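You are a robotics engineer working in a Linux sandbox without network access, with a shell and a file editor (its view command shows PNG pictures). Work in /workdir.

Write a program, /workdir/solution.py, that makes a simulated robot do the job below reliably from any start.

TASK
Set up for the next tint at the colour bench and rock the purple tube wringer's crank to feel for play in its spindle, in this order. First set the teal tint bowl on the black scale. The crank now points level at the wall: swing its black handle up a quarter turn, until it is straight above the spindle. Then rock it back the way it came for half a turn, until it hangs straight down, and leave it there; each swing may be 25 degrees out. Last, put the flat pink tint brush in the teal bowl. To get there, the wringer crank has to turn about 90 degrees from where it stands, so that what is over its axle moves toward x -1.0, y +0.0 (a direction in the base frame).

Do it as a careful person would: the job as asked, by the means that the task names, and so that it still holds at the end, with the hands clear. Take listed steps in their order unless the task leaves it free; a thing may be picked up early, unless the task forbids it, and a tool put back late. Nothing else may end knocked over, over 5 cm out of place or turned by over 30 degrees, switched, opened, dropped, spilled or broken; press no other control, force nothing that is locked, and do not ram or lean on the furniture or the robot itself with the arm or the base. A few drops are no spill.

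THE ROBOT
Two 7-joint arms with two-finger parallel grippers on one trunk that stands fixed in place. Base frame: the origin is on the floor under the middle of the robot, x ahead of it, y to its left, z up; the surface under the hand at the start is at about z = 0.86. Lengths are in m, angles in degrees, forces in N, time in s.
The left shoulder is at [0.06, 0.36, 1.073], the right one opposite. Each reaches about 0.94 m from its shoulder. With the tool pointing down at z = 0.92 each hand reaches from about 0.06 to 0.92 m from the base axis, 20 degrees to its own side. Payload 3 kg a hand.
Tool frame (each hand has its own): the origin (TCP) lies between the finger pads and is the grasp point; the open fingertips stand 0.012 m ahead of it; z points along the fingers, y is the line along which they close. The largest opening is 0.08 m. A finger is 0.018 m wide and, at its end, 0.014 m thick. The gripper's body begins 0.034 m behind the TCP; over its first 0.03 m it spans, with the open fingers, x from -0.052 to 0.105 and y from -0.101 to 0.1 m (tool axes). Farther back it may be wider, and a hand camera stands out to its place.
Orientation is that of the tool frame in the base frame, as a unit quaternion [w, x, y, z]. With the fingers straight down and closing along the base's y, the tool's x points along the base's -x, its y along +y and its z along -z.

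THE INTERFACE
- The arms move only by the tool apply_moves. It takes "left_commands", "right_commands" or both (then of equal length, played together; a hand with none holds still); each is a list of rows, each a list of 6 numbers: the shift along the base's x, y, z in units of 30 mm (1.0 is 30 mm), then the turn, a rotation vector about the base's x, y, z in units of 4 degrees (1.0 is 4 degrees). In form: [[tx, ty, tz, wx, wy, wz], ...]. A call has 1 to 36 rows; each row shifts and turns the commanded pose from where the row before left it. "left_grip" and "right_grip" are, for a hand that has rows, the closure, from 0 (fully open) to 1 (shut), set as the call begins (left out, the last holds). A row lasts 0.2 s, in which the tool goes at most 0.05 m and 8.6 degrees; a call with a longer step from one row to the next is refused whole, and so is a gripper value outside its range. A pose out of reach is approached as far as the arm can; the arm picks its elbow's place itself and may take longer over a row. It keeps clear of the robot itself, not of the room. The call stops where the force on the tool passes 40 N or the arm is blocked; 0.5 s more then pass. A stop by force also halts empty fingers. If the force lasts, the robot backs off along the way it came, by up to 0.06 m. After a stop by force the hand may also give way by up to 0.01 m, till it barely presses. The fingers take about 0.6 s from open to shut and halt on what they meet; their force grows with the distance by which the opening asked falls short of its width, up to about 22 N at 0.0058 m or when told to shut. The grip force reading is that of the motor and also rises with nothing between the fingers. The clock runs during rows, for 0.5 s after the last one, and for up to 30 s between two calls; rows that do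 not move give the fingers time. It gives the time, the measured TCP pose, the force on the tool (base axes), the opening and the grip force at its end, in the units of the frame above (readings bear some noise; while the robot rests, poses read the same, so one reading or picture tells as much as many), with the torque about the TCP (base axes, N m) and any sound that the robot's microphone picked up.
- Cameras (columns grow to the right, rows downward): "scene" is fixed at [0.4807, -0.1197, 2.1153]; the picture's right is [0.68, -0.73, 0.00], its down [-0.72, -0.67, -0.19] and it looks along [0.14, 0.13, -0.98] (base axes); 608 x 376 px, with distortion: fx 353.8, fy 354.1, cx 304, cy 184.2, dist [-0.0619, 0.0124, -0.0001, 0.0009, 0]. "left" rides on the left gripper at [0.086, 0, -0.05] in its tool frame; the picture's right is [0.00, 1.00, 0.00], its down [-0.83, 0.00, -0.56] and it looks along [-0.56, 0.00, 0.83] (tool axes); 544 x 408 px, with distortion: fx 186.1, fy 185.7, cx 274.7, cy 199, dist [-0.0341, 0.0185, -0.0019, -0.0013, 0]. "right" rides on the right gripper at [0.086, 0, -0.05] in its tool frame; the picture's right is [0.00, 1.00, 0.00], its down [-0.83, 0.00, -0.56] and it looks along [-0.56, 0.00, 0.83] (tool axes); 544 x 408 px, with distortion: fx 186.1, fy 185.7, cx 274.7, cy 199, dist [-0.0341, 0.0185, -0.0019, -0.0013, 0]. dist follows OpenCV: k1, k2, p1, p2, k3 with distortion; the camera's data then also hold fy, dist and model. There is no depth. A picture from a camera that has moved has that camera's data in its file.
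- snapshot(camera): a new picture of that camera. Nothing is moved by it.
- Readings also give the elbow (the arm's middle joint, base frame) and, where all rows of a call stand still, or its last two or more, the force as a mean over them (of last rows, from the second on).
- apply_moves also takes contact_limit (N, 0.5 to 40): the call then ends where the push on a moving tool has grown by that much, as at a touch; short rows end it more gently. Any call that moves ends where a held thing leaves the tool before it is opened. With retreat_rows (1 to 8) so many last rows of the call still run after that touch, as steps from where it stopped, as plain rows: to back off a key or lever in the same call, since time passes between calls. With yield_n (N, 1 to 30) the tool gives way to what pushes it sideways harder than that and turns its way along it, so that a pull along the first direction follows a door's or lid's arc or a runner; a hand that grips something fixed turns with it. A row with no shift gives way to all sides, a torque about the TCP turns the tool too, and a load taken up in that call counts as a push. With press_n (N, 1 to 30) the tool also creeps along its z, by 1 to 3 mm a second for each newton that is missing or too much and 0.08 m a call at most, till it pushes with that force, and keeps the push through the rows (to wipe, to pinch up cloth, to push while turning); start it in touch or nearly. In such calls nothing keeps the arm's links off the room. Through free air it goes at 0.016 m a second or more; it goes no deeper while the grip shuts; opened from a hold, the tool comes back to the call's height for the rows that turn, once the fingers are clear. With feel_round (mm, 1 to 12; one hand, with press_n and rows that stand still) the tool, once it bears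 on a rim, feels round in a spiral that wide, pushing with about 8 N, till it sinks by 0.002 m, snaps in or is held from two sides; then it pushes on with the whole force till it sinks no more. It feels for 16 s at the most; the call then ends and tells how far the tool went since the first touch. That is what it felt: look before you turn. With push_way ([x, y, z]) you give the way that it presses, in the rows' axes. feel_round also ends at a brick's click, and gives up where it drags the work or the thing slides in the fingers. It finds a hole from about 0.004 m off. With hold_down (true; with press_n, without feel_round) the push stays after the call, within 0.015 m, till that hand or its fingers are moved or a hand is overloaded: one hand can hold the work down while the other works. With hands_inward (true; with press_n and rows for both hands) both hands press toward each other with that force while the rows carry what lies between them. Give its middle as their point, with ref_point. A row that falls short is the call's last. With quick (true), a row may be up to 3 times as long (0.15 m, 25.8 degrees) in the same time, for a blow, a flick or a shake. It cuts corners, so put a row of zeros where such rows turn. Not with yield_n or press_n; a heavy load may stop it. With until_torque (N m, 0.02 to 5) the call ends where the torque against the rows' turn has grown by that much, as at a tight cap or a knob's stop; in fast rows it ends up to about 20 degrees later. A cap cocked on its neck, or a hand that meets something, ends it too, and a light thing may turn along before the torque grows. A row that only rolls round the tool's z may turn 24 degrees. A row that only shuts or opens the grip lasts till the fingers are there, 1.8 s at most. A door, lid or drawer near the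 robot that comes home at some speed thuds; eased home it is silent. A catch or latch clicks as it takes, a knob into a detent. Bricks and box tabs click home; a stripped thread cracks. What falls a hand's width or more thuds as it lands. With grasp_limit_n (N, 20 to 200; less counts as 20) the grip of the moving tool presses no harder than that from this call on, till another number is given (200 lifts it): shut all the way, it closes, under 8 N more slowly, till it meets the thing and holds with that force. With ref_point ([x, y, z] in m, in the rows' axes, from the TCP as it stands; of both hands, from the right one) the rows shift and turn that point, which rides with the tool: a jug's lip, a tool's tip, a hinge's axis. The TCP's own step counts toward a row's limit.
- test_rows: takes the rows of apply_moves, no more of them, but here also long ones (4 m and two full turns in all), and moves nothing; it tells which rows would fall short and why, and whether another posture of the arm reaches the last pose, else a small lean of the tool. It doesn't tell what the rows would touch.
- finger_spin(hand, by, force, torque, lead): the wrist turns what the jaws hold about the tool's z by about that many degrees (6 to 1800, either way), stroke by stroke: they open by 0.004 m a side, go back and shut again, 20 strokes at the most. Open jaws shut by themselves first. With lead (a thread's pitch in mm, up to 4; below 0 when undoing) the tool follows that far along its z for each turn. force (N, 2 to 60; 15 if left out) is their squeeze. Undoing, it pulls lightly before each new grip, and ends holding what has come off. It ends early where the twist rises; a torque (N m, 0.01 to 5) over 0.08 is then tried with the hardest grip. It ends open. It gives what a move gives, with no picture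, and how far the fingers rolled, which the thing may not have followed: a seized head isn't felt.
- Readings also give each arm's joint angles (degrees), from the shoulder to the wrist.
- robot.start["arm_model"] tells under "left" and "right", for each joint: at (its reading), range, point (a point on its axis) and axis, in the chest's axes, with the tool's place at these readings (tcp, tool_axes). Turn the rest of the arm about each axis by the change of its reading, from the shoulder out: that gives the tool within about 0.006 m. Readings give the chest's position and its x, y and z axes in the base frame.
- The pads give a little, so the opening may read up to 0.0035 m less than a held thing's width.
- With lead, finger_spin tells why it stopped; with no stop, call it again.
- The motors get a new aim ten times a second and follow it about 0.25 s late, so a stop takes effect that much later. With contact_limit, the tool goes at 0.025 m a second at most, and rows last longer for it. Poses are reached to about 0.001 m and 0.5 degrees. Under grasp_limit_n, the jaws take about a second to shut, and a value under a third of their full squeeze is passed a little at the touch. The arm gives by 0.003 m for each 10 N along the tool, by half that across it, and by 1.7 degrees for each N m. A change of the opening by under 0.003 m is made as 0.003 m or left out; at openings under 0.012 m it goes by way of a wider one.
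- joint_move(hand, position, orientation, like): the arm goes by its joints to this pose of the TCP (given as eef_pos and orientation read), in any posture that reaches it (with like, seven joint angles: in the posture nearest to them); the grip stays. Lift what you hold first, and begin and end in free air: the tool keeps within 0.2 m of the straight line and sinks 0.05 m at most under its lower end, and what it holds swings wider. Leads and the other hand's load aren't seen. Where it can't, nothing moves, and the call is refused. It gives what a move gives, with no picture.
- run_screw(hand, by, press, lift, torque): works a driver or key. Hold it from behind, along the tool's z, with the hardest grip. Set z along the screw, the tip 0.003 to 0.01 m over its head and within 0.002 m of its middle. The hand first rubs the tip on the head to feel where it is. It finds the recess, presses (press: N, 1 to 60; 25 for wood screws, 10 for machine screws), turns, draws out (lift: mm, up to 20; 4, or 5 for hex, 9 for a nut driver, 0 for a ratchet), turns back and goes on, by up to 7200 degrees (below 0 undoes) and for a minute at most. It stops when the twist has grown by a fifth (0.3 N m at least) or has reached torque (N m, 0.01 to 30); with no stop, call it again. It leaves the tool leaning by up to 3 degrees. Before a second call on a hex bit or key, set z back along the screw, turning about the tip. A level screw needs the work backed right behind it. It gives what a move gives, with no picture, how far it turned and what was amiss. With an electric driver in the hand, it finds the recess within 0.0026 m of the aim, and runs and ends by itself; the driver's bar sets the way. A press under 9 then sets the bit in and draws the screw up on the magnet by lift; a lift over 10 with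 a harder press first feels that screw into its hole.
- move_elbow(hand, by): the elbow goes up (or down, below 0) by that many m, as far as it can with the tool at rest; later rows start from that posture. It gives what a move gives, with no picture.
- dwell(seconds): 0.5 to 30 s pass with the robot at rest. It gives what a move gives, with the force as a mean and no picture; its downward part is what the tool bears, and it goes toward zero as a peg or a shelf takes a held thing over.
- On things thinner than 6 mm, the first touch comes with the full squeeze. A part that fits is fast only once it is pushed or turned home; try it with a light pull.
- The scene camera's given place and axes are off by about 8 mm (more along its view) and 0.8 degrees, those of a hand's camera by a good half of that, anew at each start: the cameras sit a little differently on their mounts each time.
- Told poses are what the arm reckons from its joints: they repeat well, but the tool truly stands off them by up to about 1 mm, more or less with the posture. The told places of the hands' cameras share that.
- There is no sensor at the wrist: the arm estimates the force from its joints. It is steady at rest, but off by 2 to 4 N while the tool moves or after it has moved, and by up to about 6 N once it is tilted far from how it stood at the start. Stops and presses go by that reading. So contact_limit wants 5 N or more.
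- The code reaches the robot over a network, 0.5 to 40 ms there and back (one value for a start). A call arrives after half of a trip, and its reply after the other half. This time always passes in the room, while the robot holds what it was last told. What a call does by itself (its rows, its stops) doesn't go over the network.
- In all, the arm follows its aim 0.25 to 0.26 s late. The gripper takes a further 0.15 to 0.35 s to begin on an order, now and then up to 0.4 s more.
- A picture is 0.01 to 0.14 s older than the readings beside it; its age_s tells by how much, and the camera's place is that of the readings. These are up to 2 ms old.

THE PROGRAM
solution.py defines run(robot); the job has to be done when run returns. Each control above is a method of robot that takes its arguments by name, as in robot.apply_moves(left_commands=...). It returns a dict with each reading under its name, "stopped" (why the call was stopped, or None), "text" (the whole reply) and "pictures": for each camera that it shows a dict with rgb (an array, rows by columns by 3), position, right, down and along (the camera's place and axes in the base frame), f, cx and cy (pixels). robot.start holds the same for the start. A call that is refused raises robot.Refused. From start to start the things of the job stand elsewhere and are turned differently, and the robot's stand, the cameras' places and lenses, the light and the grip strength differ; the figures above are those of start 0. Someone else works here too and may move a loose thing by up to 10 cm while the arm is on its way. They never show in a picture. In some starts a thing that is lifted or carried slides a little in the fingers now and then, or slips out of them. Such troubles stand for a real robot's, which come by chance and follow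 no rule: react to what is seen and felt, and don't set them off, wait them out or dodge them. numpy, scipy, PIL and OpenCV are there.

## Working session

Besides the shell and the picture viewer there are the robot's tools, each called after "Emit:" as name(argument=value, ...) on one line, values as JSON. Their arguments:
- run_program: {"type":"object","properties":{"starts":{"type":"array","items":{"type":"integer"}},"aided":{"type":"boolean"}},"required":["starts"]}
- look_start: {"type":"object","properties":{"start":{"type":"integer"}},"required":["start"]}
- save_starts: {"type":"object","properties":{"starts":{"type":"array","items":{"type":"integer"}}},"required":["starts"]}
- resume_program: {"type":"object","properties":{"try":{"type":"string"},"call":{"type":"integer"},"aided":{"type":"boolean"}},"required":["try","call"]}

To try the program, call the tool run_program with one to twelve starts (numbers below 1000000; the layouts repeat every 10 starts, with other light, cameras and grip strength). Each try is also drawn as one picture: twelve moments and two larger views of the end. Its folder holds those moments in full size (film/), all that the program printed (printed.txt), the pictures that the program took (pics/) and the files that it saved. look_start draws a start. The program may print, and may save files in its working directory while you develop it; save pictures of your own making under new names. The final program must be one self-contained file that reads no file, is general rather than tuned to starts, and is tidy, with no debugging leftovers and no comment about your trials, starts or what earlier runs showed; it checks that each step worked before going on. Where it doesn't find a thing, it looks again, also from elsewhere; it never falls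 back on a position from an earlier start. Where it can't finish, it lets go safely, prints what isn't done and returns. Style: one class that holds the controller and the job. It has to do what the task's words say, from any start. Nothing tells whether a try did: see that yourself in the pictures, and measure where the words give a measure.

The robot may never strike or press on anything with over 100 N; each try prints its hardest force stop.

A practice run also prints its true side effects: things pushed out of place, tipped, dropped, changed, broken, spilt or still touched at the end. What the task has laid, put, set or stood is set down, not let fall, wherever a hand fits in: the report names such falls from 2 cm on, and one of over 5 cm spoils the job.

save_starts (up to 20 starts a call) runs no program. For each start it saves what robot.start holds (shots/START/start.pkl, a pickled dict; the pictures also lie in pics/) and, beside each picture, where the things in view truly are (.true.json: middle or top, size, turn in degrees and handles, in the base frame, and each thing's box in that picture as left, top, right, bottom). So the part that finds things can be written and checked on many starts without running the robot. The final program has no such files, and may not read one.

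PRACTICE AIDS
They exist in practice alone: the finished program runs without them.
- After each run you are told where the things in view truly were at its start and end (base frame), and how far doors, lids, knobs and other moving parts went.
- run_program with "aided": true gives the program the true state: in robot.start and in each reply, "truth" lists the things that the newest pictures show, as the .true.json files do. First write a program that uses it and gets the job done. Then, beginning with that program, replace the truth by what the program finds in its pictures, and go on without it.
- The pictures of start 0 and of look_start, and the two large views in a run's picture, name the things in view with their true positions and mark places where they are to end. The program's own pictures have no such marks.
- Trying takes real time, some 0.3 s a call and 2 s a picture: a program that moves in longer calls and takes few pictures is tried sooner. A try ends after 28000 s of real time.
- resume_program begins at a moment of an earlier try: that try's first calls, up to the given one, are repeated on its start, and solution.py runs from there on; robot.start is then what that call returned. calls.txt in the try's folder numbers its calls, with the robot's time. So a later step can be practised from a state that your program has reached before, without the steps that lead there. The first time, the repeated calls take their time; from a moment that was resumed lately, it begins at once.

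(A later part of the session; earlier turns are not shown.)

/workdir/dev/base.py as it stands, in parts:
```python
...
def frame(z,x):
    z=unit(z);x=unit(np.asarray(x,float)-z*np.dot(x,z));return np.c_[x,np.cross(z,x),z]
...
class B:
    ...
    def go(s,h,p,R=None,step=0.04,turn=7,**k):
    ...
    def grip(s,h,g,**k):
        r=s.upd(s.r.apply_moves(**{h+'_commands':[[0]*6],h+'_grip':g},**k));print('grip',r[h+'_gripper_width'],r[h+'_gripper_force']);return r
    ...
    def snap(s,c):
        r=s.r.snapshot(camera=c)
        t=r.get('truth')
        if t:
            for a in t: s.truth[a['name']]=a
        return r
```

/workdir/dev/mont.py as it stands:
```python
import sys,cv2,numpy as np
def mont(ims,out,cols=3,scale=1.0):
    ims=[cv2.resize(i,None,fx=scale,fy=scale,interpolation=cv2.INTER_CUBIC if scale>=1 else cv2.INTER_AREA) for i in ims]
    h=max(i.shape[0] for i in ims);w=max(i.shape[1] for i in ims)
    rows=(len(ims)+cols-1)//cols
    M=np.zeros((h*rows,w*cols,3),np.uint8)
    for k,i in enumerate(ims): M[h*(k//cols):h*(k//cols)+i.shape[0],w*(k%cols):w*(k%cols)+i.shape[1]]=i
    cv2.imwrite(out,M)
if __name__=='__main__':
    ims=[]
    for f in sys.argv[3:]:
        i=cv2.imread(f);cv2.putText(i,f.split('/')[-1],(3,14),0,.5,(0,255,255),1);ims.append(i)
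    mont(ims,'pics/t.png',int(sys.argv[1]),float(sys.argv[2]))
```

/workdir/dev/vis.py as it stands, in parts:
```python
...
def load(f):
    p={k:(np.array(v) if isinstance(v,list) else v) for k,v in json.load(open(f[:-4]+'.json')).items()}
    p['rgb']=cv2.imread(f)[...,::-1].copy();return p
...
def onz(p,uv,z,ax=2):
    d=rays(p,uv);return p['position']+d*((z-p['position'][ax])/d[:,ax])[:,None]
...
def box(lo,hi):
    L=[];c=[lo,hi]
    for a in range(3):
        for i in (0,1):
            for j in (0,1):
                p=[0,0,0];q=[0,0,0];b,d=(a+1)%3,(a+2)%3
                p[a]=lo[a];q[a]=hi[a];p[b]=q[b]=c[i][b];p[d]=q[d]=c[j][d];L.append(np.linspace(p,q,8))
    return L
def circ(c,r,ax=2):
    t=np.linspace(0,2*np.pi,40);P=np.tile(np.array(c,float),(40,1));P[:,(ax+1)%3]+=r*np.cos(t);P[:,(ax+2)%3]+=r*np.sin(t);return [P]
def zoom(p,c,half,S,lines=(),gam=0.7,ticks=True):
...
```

View /workdir/pics/t.png

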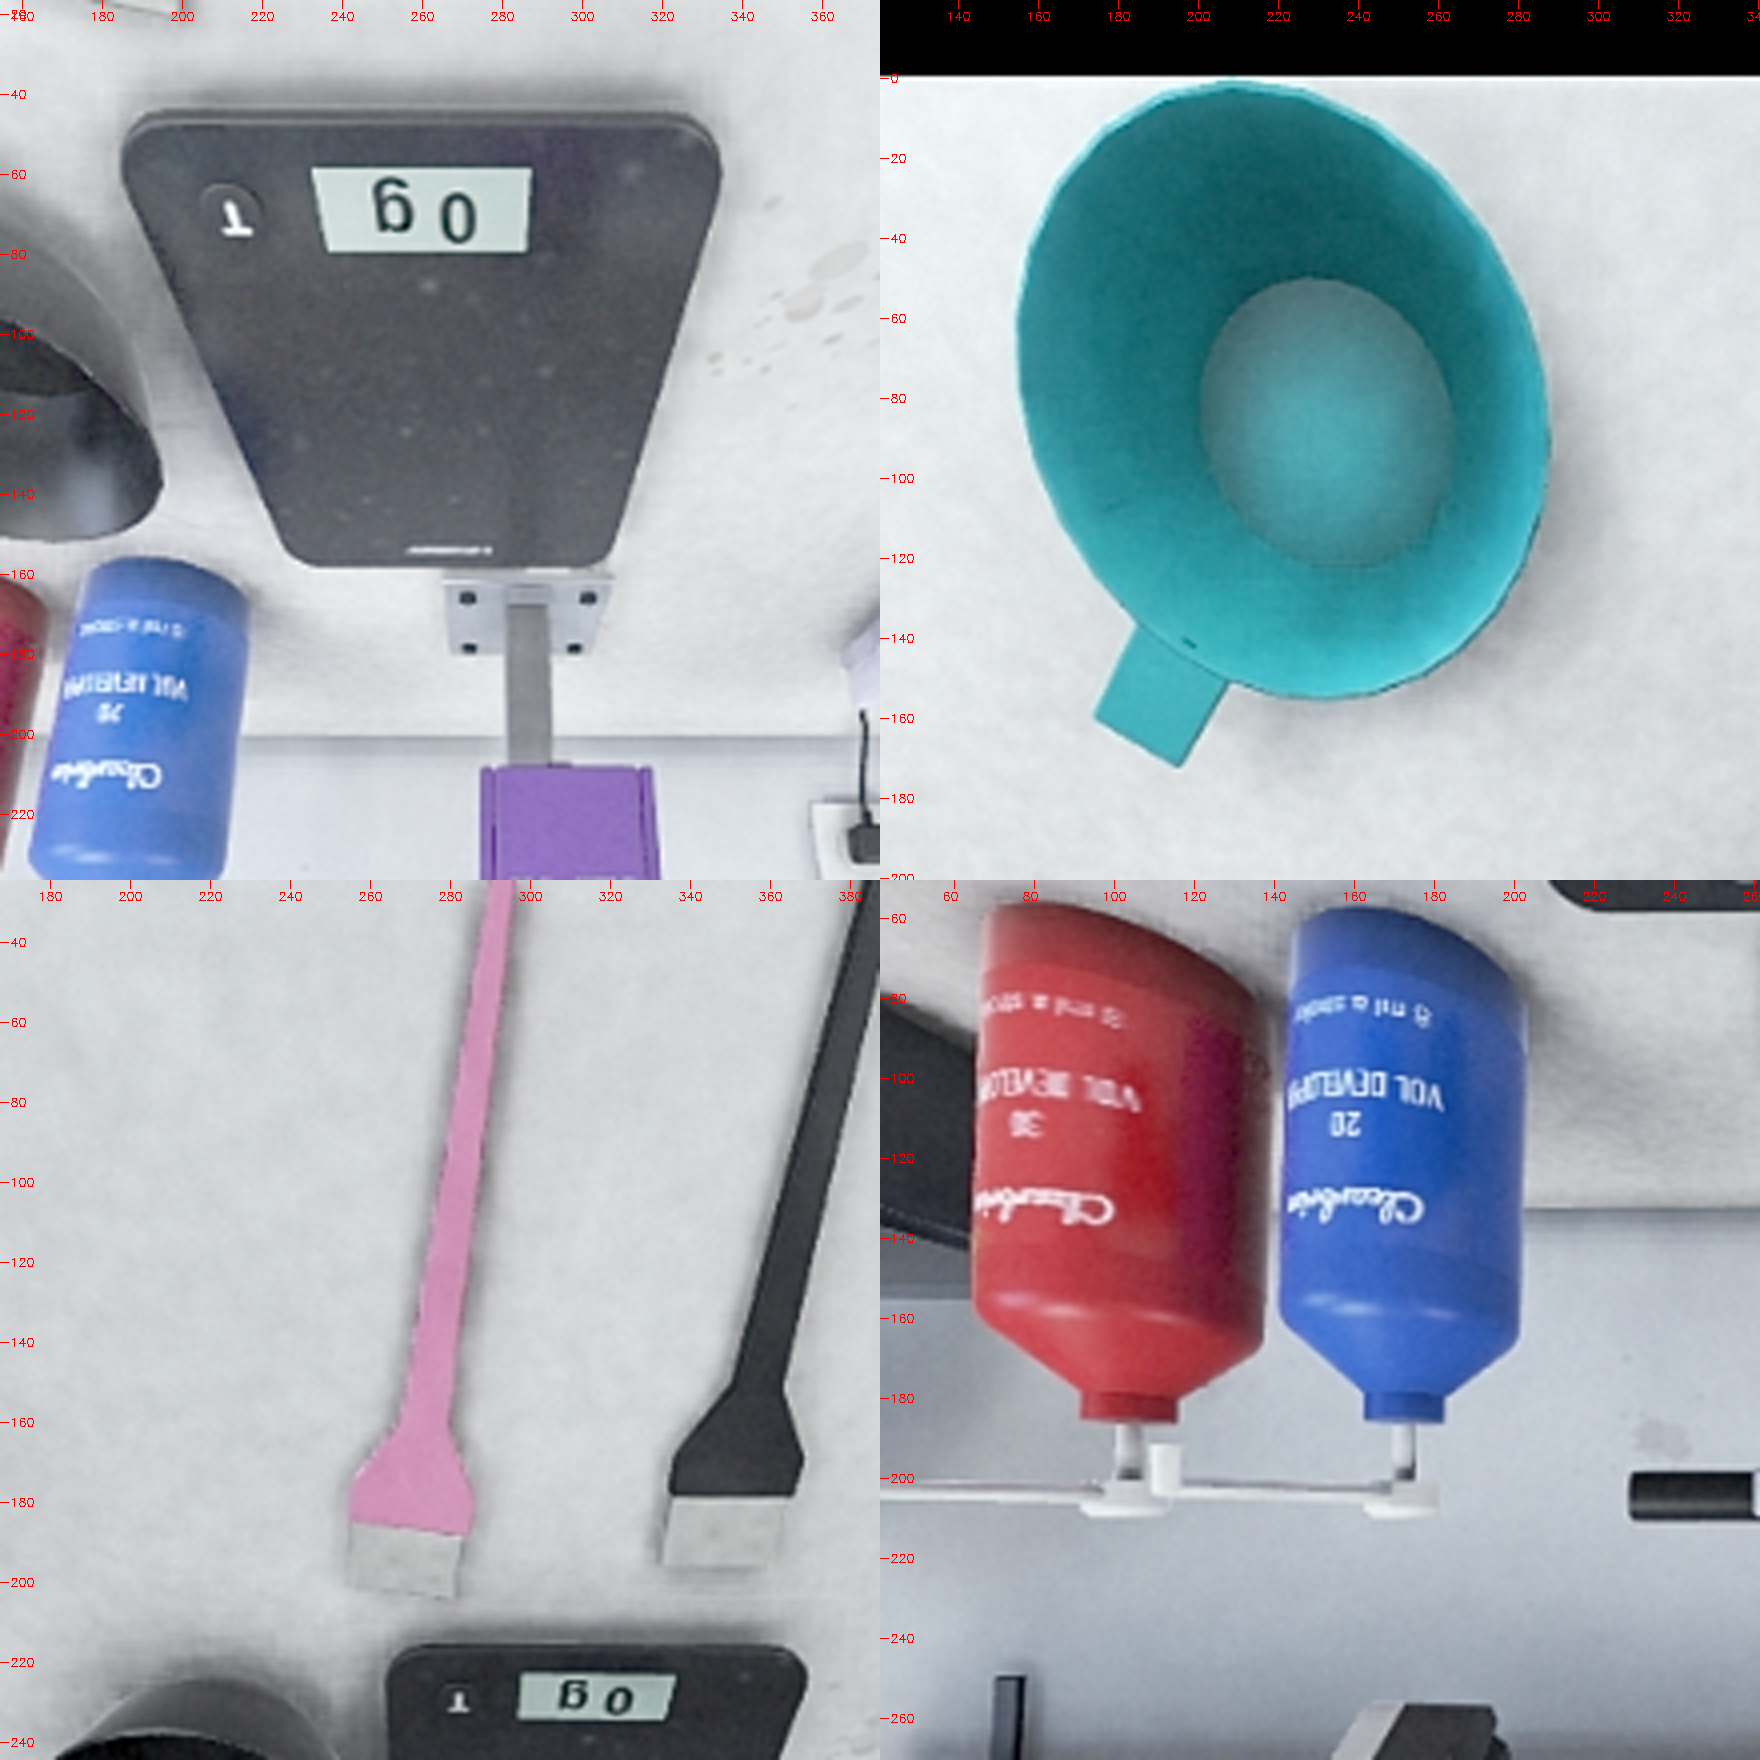

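```bash
cd /workdir; cat > dev/a.py <<'E'
from vis import *
P={n:load(f'runs/003_start0/pics/{n:03d}_right.png') for n in (5,7,9,11,14,16)}
print('scale lcd',onz(P[9],[(232.3,58.3),(287.5,58.3),(286.7,79.7),(236.3,79.5)],.878)-[.778,.115,.878])
print('lcd7',onz(P[7],[(297,222.3),(336.5,223.7),(334.3,234.7),(297,233.5)],.878)-[.778,.115,.878])
print('scale edges',onz(P[9],[(260,47.5),(260,158),(200,100),(322.5,100),(220,140),(310.5,140),(212,69)],.878)-[.778,.115,.878])
print('scale edges',onz(P[11],[(230,58)],.878)-[.778,.115,.878])
a=np.radians(-37);ax=np.array([[np.cos(a),np.sin(a),0],[-np.sin(a),np.cos(a),0],[0,0,1]])
c=np.array([.495,-.262,.86])-.018*ax[0]
print('tab',(onz(P[5],[(184.3,136.5),(174,159.5),(195,172.3),(207.5,151)],.914)-c)@ax.T)
q=(onz(P[5],[(208,1),(154.7,65),(288,92),(230,155)],.916)-c)@ax.T;print('rim',q,np.linalg.norm(q[:,:2],axis=1))
q=(onz(P[5],[(228,50),(200.5,80),(263.7,92),(236,122.7)],.864)-c)@ax.T;print('floor',q,np.linalg.norm(q[:,:2],axis=1))
a=np.radians(-8);ax=np.array([[np.cos(a),np.sin(a),0],[-np.sin(a),np.cos(a),0],[0,0,1]])
c=np.array([.529,.052,.86])
print('brush',(onz(P[7],[(254,201),(281.5,204),(255,185),(285,188),(256,172),(286,176),(268,160),(279.5,160),(278,100),(288.5,100),(288,40),(295.5,40),(293.5,20)],.866)-c)@ax.T)
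print('spout',onz(P[11],[(113,191.5),(113,203),(172,209)],-.06,1))
E
python3 dev/a.py
```

```text
scale lcd [[-0.1186 -0.0301  0.    ]
 [-0.119   0.0298  0.    ]
 [-0.094   0.0306  0.    ]
 [-0.0939 -0.0304  0.    ]]
lcd7 [[-0.1191 -0.0321  0.    ]
 [-0.1163  0.0306  0.    ]
 [-0.0919  0.0316  0.    ]
 [-0.0945 -0.0305  0.    ]]
scale edges [[-0.1295  0.0007  0.    ]
 [ 0.0843 -0.0136  0.    ]
 [-0.0637 -0.0854  0.    ]
 [-0.0647  0.0815  0.    ]
 [ 0.0236 -0.0815  0.    ]
 [ 0.0229  0.0815  0.    ]
 [-0.1067 -0.0558  0.    ]]
scale edges [[ 0.0851 -0.0535  0.    ]]
tab [[ 0.0647 -0.0153  0.054 ]
 [ 0.0991 -0.0147  0.054 ]
 [ 0.0999  0.0132  0.054 ]
 [ 0.0644  0.0136  0.054 ]]
rim [[-0.0516 -0.0408  0.056 ]
 [ 0.0169 -0.0624  0.056 ]
 [-0.0411  0.0511  0.056 ]
 [ 0.0518  0.0375  0.056 ]] [0.0657 0.0647 0.0656 0.064 ]
floor [[-0.0316 -0.0238  0.004 ]
 [ 0.0135 -0.0363  0.004 ]
 [-0.0219  0.032   0.004 ]
 [ 0.0304  0.0231  0.004 ]] [0.0396 0.0388 0.0388 0.0381]
brush [[ 0.1017 -0.0219  0.006 ]
 [ 0.1012  0.0205  0.006 ]
 [ 0.0733 -0.0225  0.006 ]
 [ 0.0721  0.021   0.006 ]
 [ 0.0524 -0.0228  0.006 ]
 [ 0.0526  0.0191  0.006 ]
 [ 0.0326 -0.0085  0.006 ]
 [ 0.0304  0.0066  0.006 ]
 [-0.0396 -0.0058  0.006 ]
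 [-0.0412  0.0058  0.006 ]
 [-0.0919 -0.0038  0.006 ]
 [-0.0929  0.0034  0.006 ]
 [-0.1063 -0.0012  0.006 ]]
spout [[ 0.8026 -0.06    1.0906]
 [ 0.8031 -0.06    1.1042]
 [ 0.9291 -0.06    1.1124]]
```

```bash
cd /workdir; cat dev/base.py > solution.py; cat >> solution.py <<'E'
def run(robot):
    b=B(robot)
    print(robot.test_rows(right_commands=[[5,0,-5,0,0,0],[10,0,0,0,0,0],[10,0,0,0,0,0]]))
    print(robot.test_rows(right_commands=[[3,0,-5,0,0,0],[0,0,0,0,0,20],[0,0,0,0,0,20],[0,0,0,0,0,20]]))
    print(robot.test_rows(right_commands=[[3,0,-5,0,0,0],[0,0,0,0,0,-20],[0,0,0,0,0,-20],[0,0,0,0,0,-20]]))
    print(robot.test_rows(right_commands=[[3,0,-5,0,0,0]]))
    b.go('left',[0.40,0.35,1.25])
    b.go('right',[0.45,-0.12,1.15])
    b.go('left',[0.45,0.17,1.25],frame([0,-.83,-.56],[0,.56,-.83]));b.snap('left')
    for a in (45,90,135,180):
        b.go('right',[0.45,-0.12,1.15],Rot.from_euler('z',-a,degrees=True).as_matrix()@frame([0,0,-1],[-1,0,0]));b.snap('left')
        print(b.last['right_joint angles'],b.last['right_eef_pos'],b.last['right_orientation'])
    b.grip('right',1);b.snap('left');b.snap('right')
E
```

```text
(no output)
```

Emit:
run_program(starts=[0])

```text
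start 0: the program ran to its end; ended at 16 s after 19 calls; force stops 0; side effects: none; picture: runs/004_start0/film.png
truly, at the start (base frame, m): tint bowl middle [0.495, -0.262, 0.888], turned -37.0 degrees; kitchen scale pan top [0.778, 0.115, 0.878], turned -90.0 degrees; wringer crank middle [0.838, 0.1, 1.108], turned to 90.0 degrees (shut 0.0, open 360.0); tint brush middle [0.529, 0.052, 0.863], turned -8.0 degrees
truly, at the end (base frame, m): tint bowl middle [0.495, -0.262, 0.888], turned -37.0 degrees; kitchen scale pan top [0.778, 0.115, 0.878], turned -90.0 degrees; wringer crank middle [0.838, 0.1, 1.108], turned to 90.0 degrees (shut 0.0, open 360.0); tint brush middle [0.529, 0.052, 0.863], turned -8.0 degrees; colour cream tube middle [0.78, 0.16, 1.08], turned -90.0 degrees; tint bowl middle [0.722, -0.063, 0.888], turned -90.0 degrees; tint brush middle [0.515, 0.155, 0.863], turned 0.0 degrees; colour cream tube middle [0.546, 0.34, 0.869], turned -90.0 degrees
truly, parts that move: wringer crank turns from 0 (shut) to 360 (open) degrees: 90 at the start, 90 to 90 on the way, 90 at the end
{'stopped': None, 'text': 'right hand would fall short: row 2, 3 (row 2: the arm is stretched; short by 0.121 m and 0.0 degrees; no clear posture reaches the last pose from here)', 'right hand would fall short': 'row 2, 3 (row 2: the arm is stretched; short by 0.121 m and 0.0 degrees; no clear posture reaches the last pose from here)', 'pictures': {}}
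{'stopped': None, 'text': 'every row is in reach', 'every row is in reach': '', 'pictures': {}}
{'stopped': None, 'text': 'right hand would fall short: row 3, 4 (row 3: joint 7 at its end (1 is at the shoulder); short by 0.0 m and 7.0 degrees; another posture of the arm reaches the last pose)', 'right hand would fall short': 'row 3, 4 (row 3: joint 7 at its end (1 is at the shoulder); short by 0.0 m and 7.0 degrees; another posture of the arm reaches the last pose)', 'pictures': {}}
{'stopped': None, 'text': 'every row is in reach', 'every row is in reach': '', 'pictures': {}}
left err [ 0.0002  0.0006 -0.0004] 0.3 [26.9, -40.6, -16.8, 127.6, -10.6, 91.7, 13.6] [-2.0, 0.0, -1.3]
right err [-0.0002  0.0006  0.0001] 0.0 [18.2, -18.7, 11.8, 126.5, 4.2, 71.8, 28.2] [-2.5, -1.0, -1.4]
left err [-0.0006 -0.0001  0.0008] 0.5 [77.1, -58.2, -50.3, 138.9, 6.0, 51.4, -61.9] [-0.9, 2.2, -1.0]
right err [ 0.0004  0.     -0.0003] 0.1 [11.9, -19.2, 17.4, 126.6, 6.0, 71.8, 71.7] [-2.2, 0.4, -0.6]
[11.9, -19.2, 17.4, 126.6, 6.0, 71.8, 71.7] [0.4504, -0.12, 1.1497] [0.0, 0.383, 0.924, 0.001]
right err [-0.0006  0.0001  0.0001] 0.2 [5.4, -20.1, 23.2, 126.4, 8.1, 72.4, 114.7] [-2.8, -1.9, -1.0]
[5.4, -20.1, 23.2, 126.4, 8.1, 72.4, 114.7] [0.4494, -0.1199, 1.1501] [0.001, 0.707, 0.708, -0.001]
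right err [-0.0003 -0.0004 -0.0008] 0.4 [-66.0, -74.4, 58.0, 121.0, 59.1, 107.1, 118.7] [-1.6, 0.1, -2.1]
[-66.0, -74.4, 58.0, 121.0, 59.1, 107.1, 118.7] [0.4497, -0.1204, 1.1492] [0.001, 0.924, 0.383, 0.003]
right err [ 0.0002 -0.0005 -0.0005] 35.3 [-85.5, -98.8, 46.1, 118.5, 75.4, 132.4, 118.7] [-1.6, -0.6, -0.3]
[-85.5, -98.8, 46.1, 118.5, 75.4, 132.4, 118.7] [0.4502, -0.1205, 1.1495] [-0.002, 0.953, 0.303, 0.003]
grip 0.0 17.3
```

```bash
cd /workdir; python3 dev/mont.py 3 1.15 $(ls runs/004_start0/pics/*left.png | tail -n 6 | head -5) $(ls runs/004_start0/pics/*right.png | tail -1); ls runs/004_start0/pics/*.png
```

```text
runs/004_start0/pics/000_left.png
runs/004_start0/pics/000_right.png
runs/004_start0/pics/000_scene.png
runs/004_start0/pics/009_left.png
runs/004_start0/pics/011_left.png
runs/004_start0/pics/013_left.png
runs/004_start0/pics/016_left.png
runs/004_start0/pics/018_left.png
runs/004_start0/pics/020_left.png
runs/004_start0/pics/021_right.png
```

View /workdir/pics/t.png

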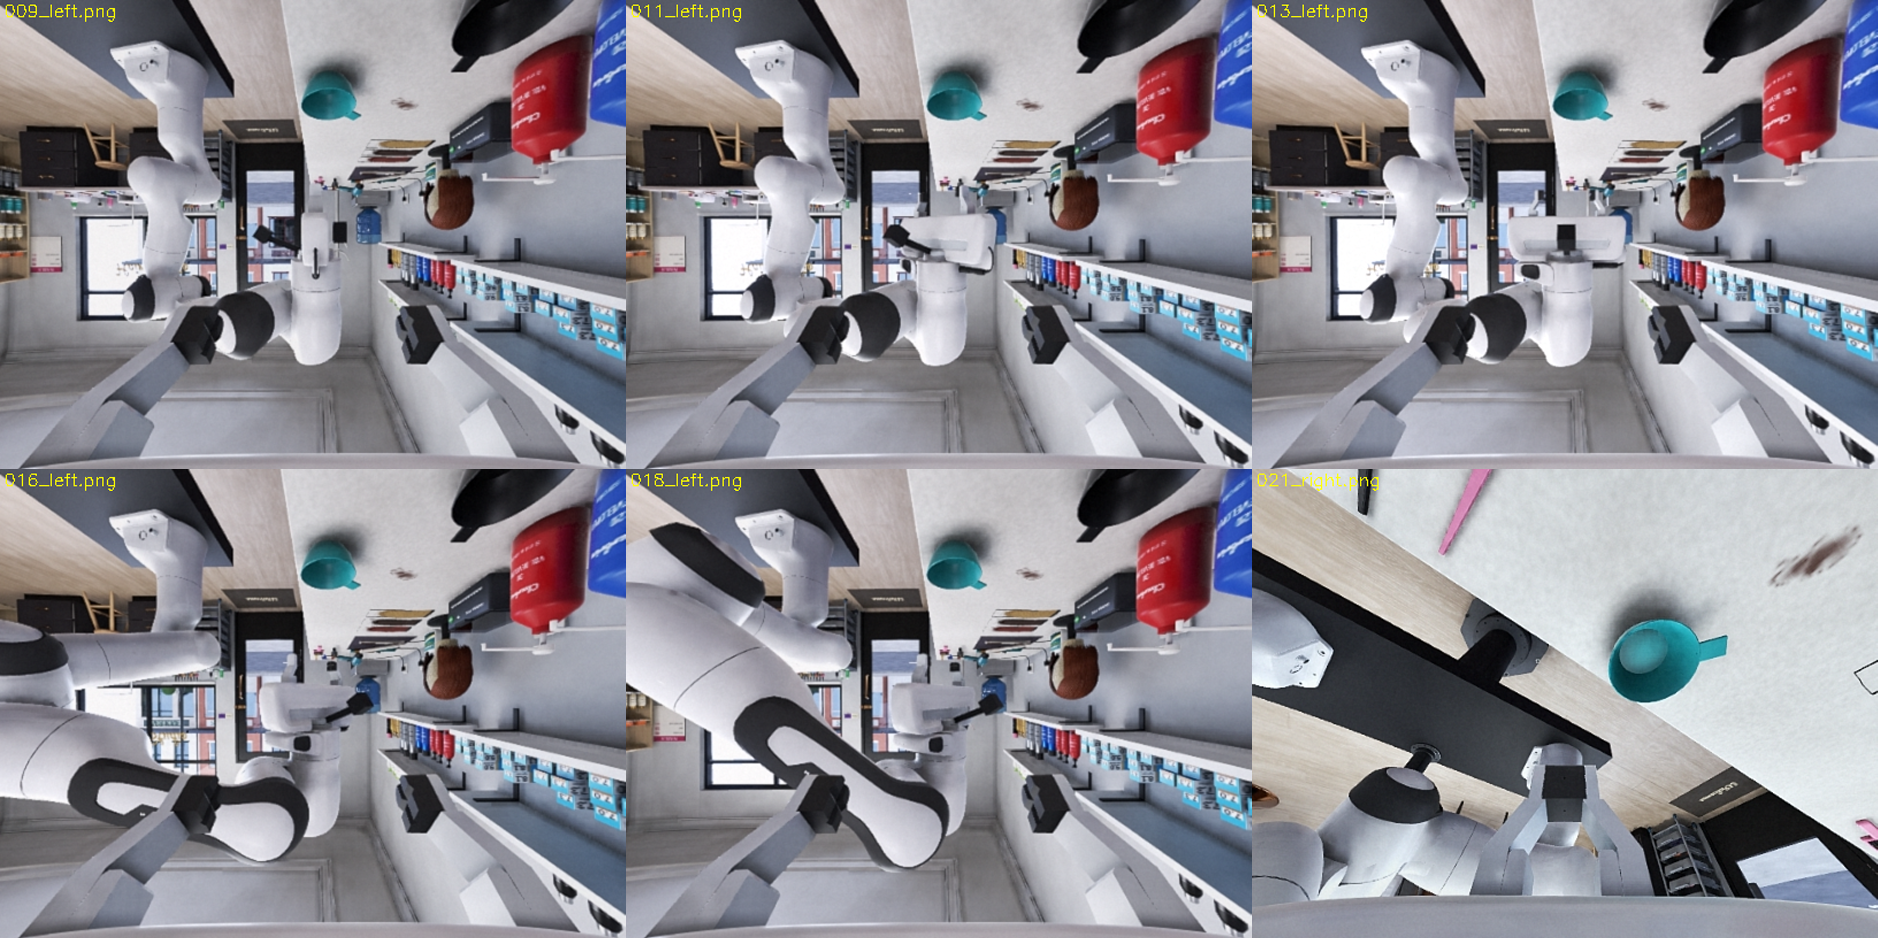

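```bash
cd /workdir; cat > dev/a.py <<'E'
from vis import *
from scipy.spatial.transform import Rotation as Rot
P={n:load(f'runs/004_start0/pics/{n:03d}_left.png') for n in (9,11,13)}
tc=np.array([.45,-.12,1.15]);ims=[]
for n,a in ((9,0),(11,45),(13,90)):
    R=Rot.from_euler('z',-a,degrees=True).as_matrix()@np.diag([-1,1,-1.])
    L=box([-.032,-.102,-.1],[.032,.102,-.034])+box([.068,-.018,-.08],[.105,.018,-.04])+circ([0,0,-.11],.045)+circ([0,0,-.2],.045)+circ([0,0,-.28],.045)
    ims.append(zoom(P[n],tc+[0,0,.12],90,3.5*1,[l@R.T+tc for l in L],1))
    ims.append(zoom(P[n],tc+[0,0,.12],90,3.5*1,[],1))
mont(ims[::2]+ims[1::2],'pics/t.png',3)
E
python3 dev/a.py
cat > dev/b.py <<'E'
import pickle,numpy as np
from scipy.spatial.transform import Rotation as Rot
np.set_printoptions(precision=4,suppress=True,linewidth=160)
d=pickle.load(open('shots/0/start.pkl','rb'))
for h in ('left','right'):
    m=d['arm_model'][h]
    def fk(q):
        pts=np.array(m['point']+[m['tcp']]);ax=np.array(m['axis']+list(np.array(m['tool_axes'])))
        for i in range(7):
            R=Rot.from_rotvec(ax[i]/np.linalg.norm(ax[i])*np.radians(q[i]-m['at'][i])).as_matrix()
            pts[i+1:]=(pts[i+1:]-pts[i])@R.T+pts[i];ax[i+1:]=ax[i+1:]@R.T
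        return pts,ax
    p,a=fk(np.zeros(7));print(h);print(p);print(a)
    if h=='right':print(fk([11.9, -19.2, 17.4, 126.6, 6.0, 71.8, 71.7]))
E
python3 dev/b.py
```

```text
left
[[ 0.06    0.36    0.    ]
 [ 0.06    0.36    0.    ]
 [ 0.06    0.36    0.316 ]
 [ 0.1424  0.36    0.316 ]
 [ 0.0599  0.36    0.7   ]
 [ 0.0599  0.36    0.7   ]
 [-0.0281  0.3601  0.8071]
 [-0.0281  0.3601  0.9071]]
[[ 0.      0.     -1.    ]
 [ 0.      1.      0.    ]
 [ 0.0001  0.     -1.    ]
 [ 0.      1.     -0.    ]
 [ 0.     -0.     -1.    ]
 [ 0.      1.     -0.0001]
 [-0.0001 -0.     -1.    ]
 [ 1.     -0.     -0.0001]
 [ 0.0001  1.     -0.    ]
 [ 0.0001  0.      1.    ]]
right
[[ 0.06   -0.36    0.    ]
 [ 0.06   -0.36    0.    ]
 [ 0.06   -0.36    0.316 ]
 [ 0.1425 -0.36    0.316 ]
 [ 0.06   -0.36    0.7001]
 [ 0.06   -0.36    0.7001]
 [-0.028  -0.36    0.8071]
 [-0.0279 -0.36    0.9071]]
[[ 0.      0.      1.    ]
 [ 0.0001  1.      0.    ]
 [ 0.0001 -0.      1.    ]
 [ 0.0001  1.      0.    ]
 [ 0.     -0.      1.    ]
 [ 0.0001  1.      0.0001]
 [ 0.0001 -0.0001  1.    ]
 [ 1.     -0.0001 -0.0001]
 [ 0.0001  1.      0.0001]
 [ 0.0001 -0.0001  1.    ]]
(array([[ 0.06  , -0.36  ,  0.    ],
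       [ 0.06  , -0.36  ,  0.    ],
       [-0.0416, -0.3814,  0.2985],
       [ 0.026 , -0.342 ,  0.3243],
       [ 0.3715, -0.1599,  0.2828],
       [ 0.3715, -0.1599,  0.2828],
       [ 0.4504, -0.1205,  0.1759],
       [ 0.4504, -0.1203,  0.0759]]), array([[ 0.    ,  0.    ,  1.    ],
       [-0.2061,  0.9785,  0.    ],
       [-0.3217, -0.0678,  0.9444],
       [-0.473 ,  0.8755, -0.0983],
       [ 0.8503,  0.4245, -0.3111],
       [-0.4463,  0.8949,  0.001 ],
       [ 0.0006,  0.0014, -1.    ],
       [-0.7047,  0.7095,  0.0005],
       [ 0.7095,  0.7047,  0.0015],
       [ 0.0006,  0.0014, -1.    ]]))
```

View /workdir/pics/t.png

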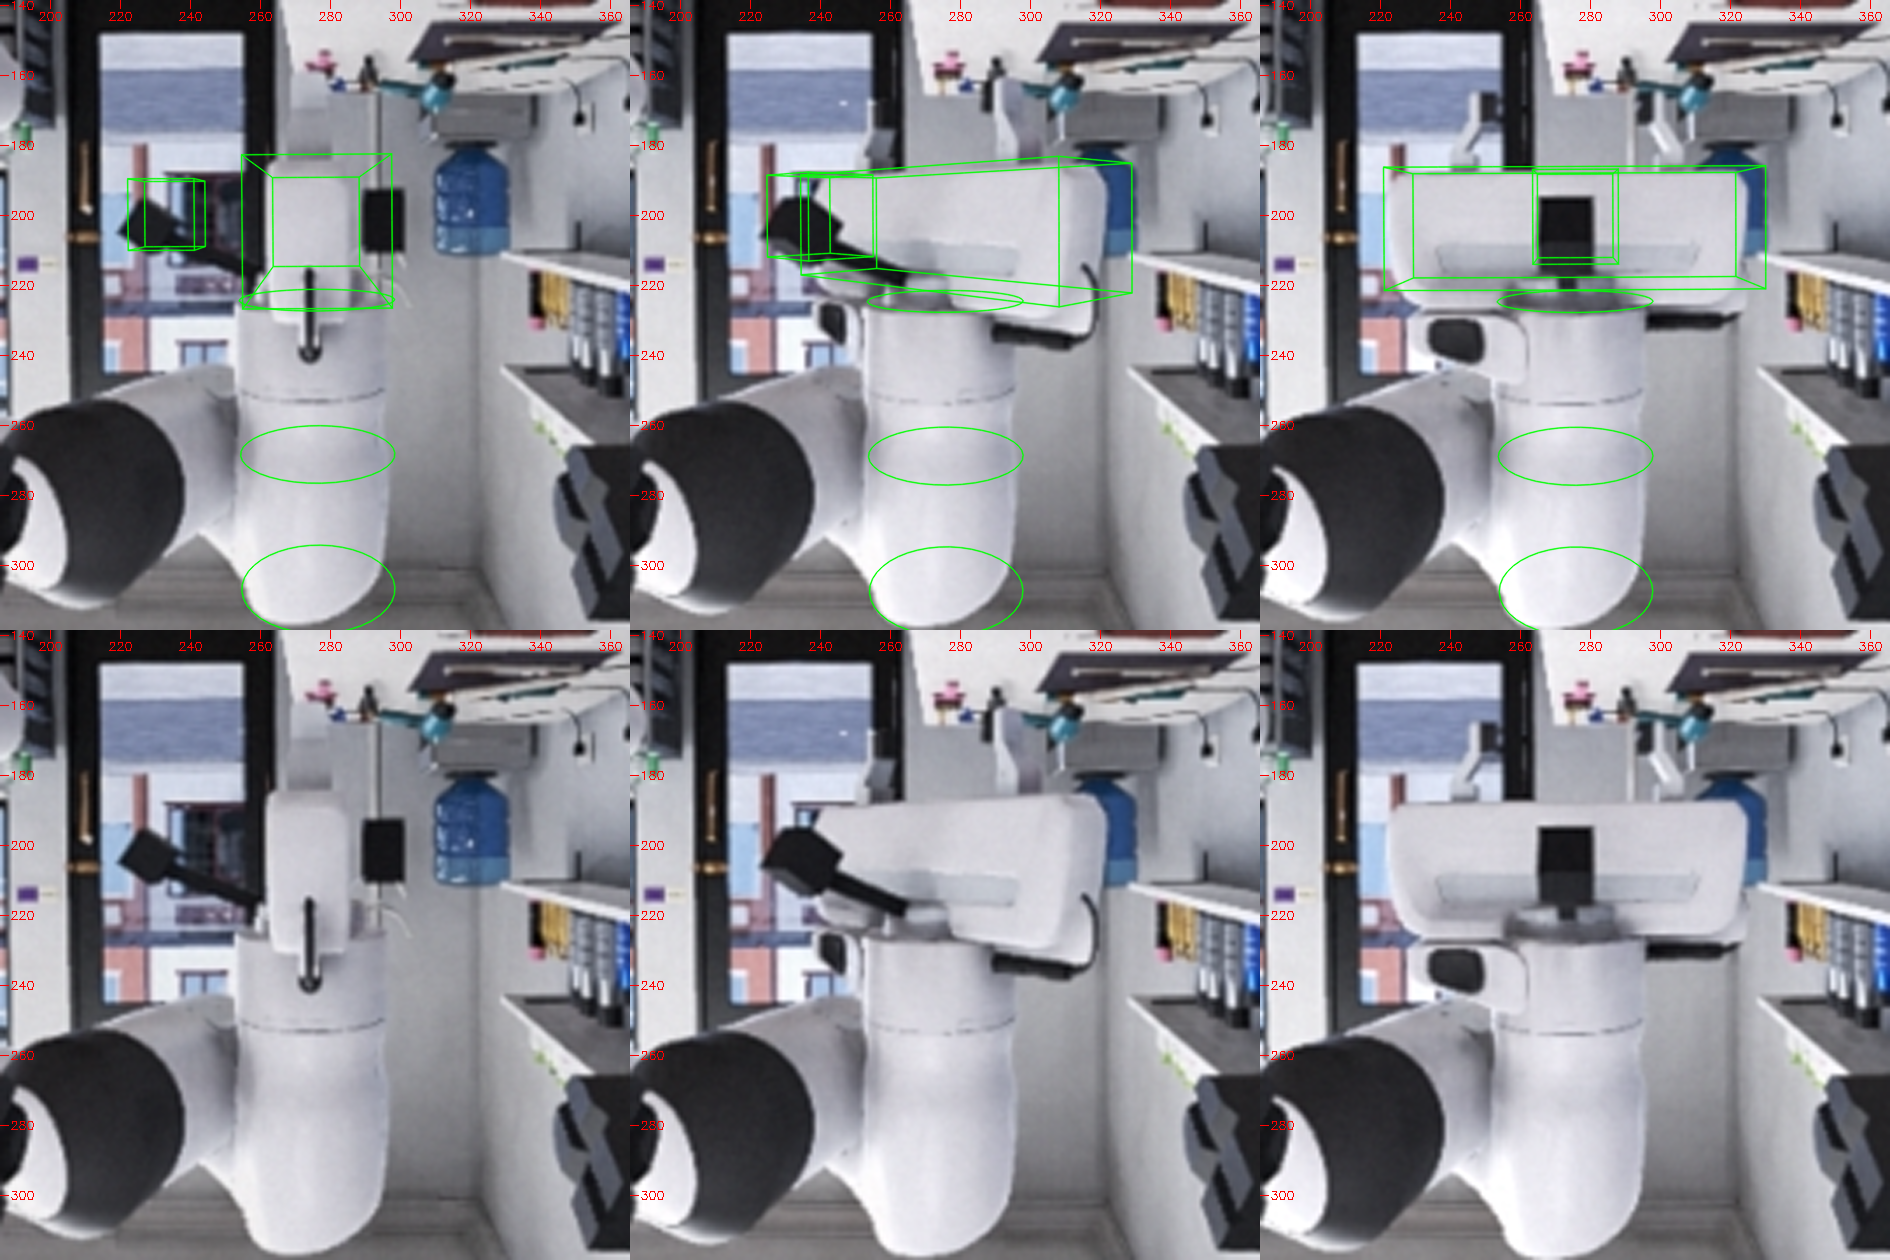

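```bash
cd /workdir; cat > dev/a.py <<'E'
from vis import *
ims=[]
for s in range(0,6):
  for c in ('left','right'):
    p=load(f'shots/{s}/pics/000_{c}.png')
    ims.append(cv2.resize(p['rgb'][230:408,:,::-1],None,fx=1.15,fy=1.15))
mont(ims,'pics/t.png',3)
p=load('runs/003_start0/pics/011_right.png')
mont([zoom(p,np.array([160,310]),70,6,[],.6),zoom(p,np.array([390,310]),70,6,[],.6)],'pics/t2.png',2)
E
python3 dev/a.py
```

```text
(no output)
```

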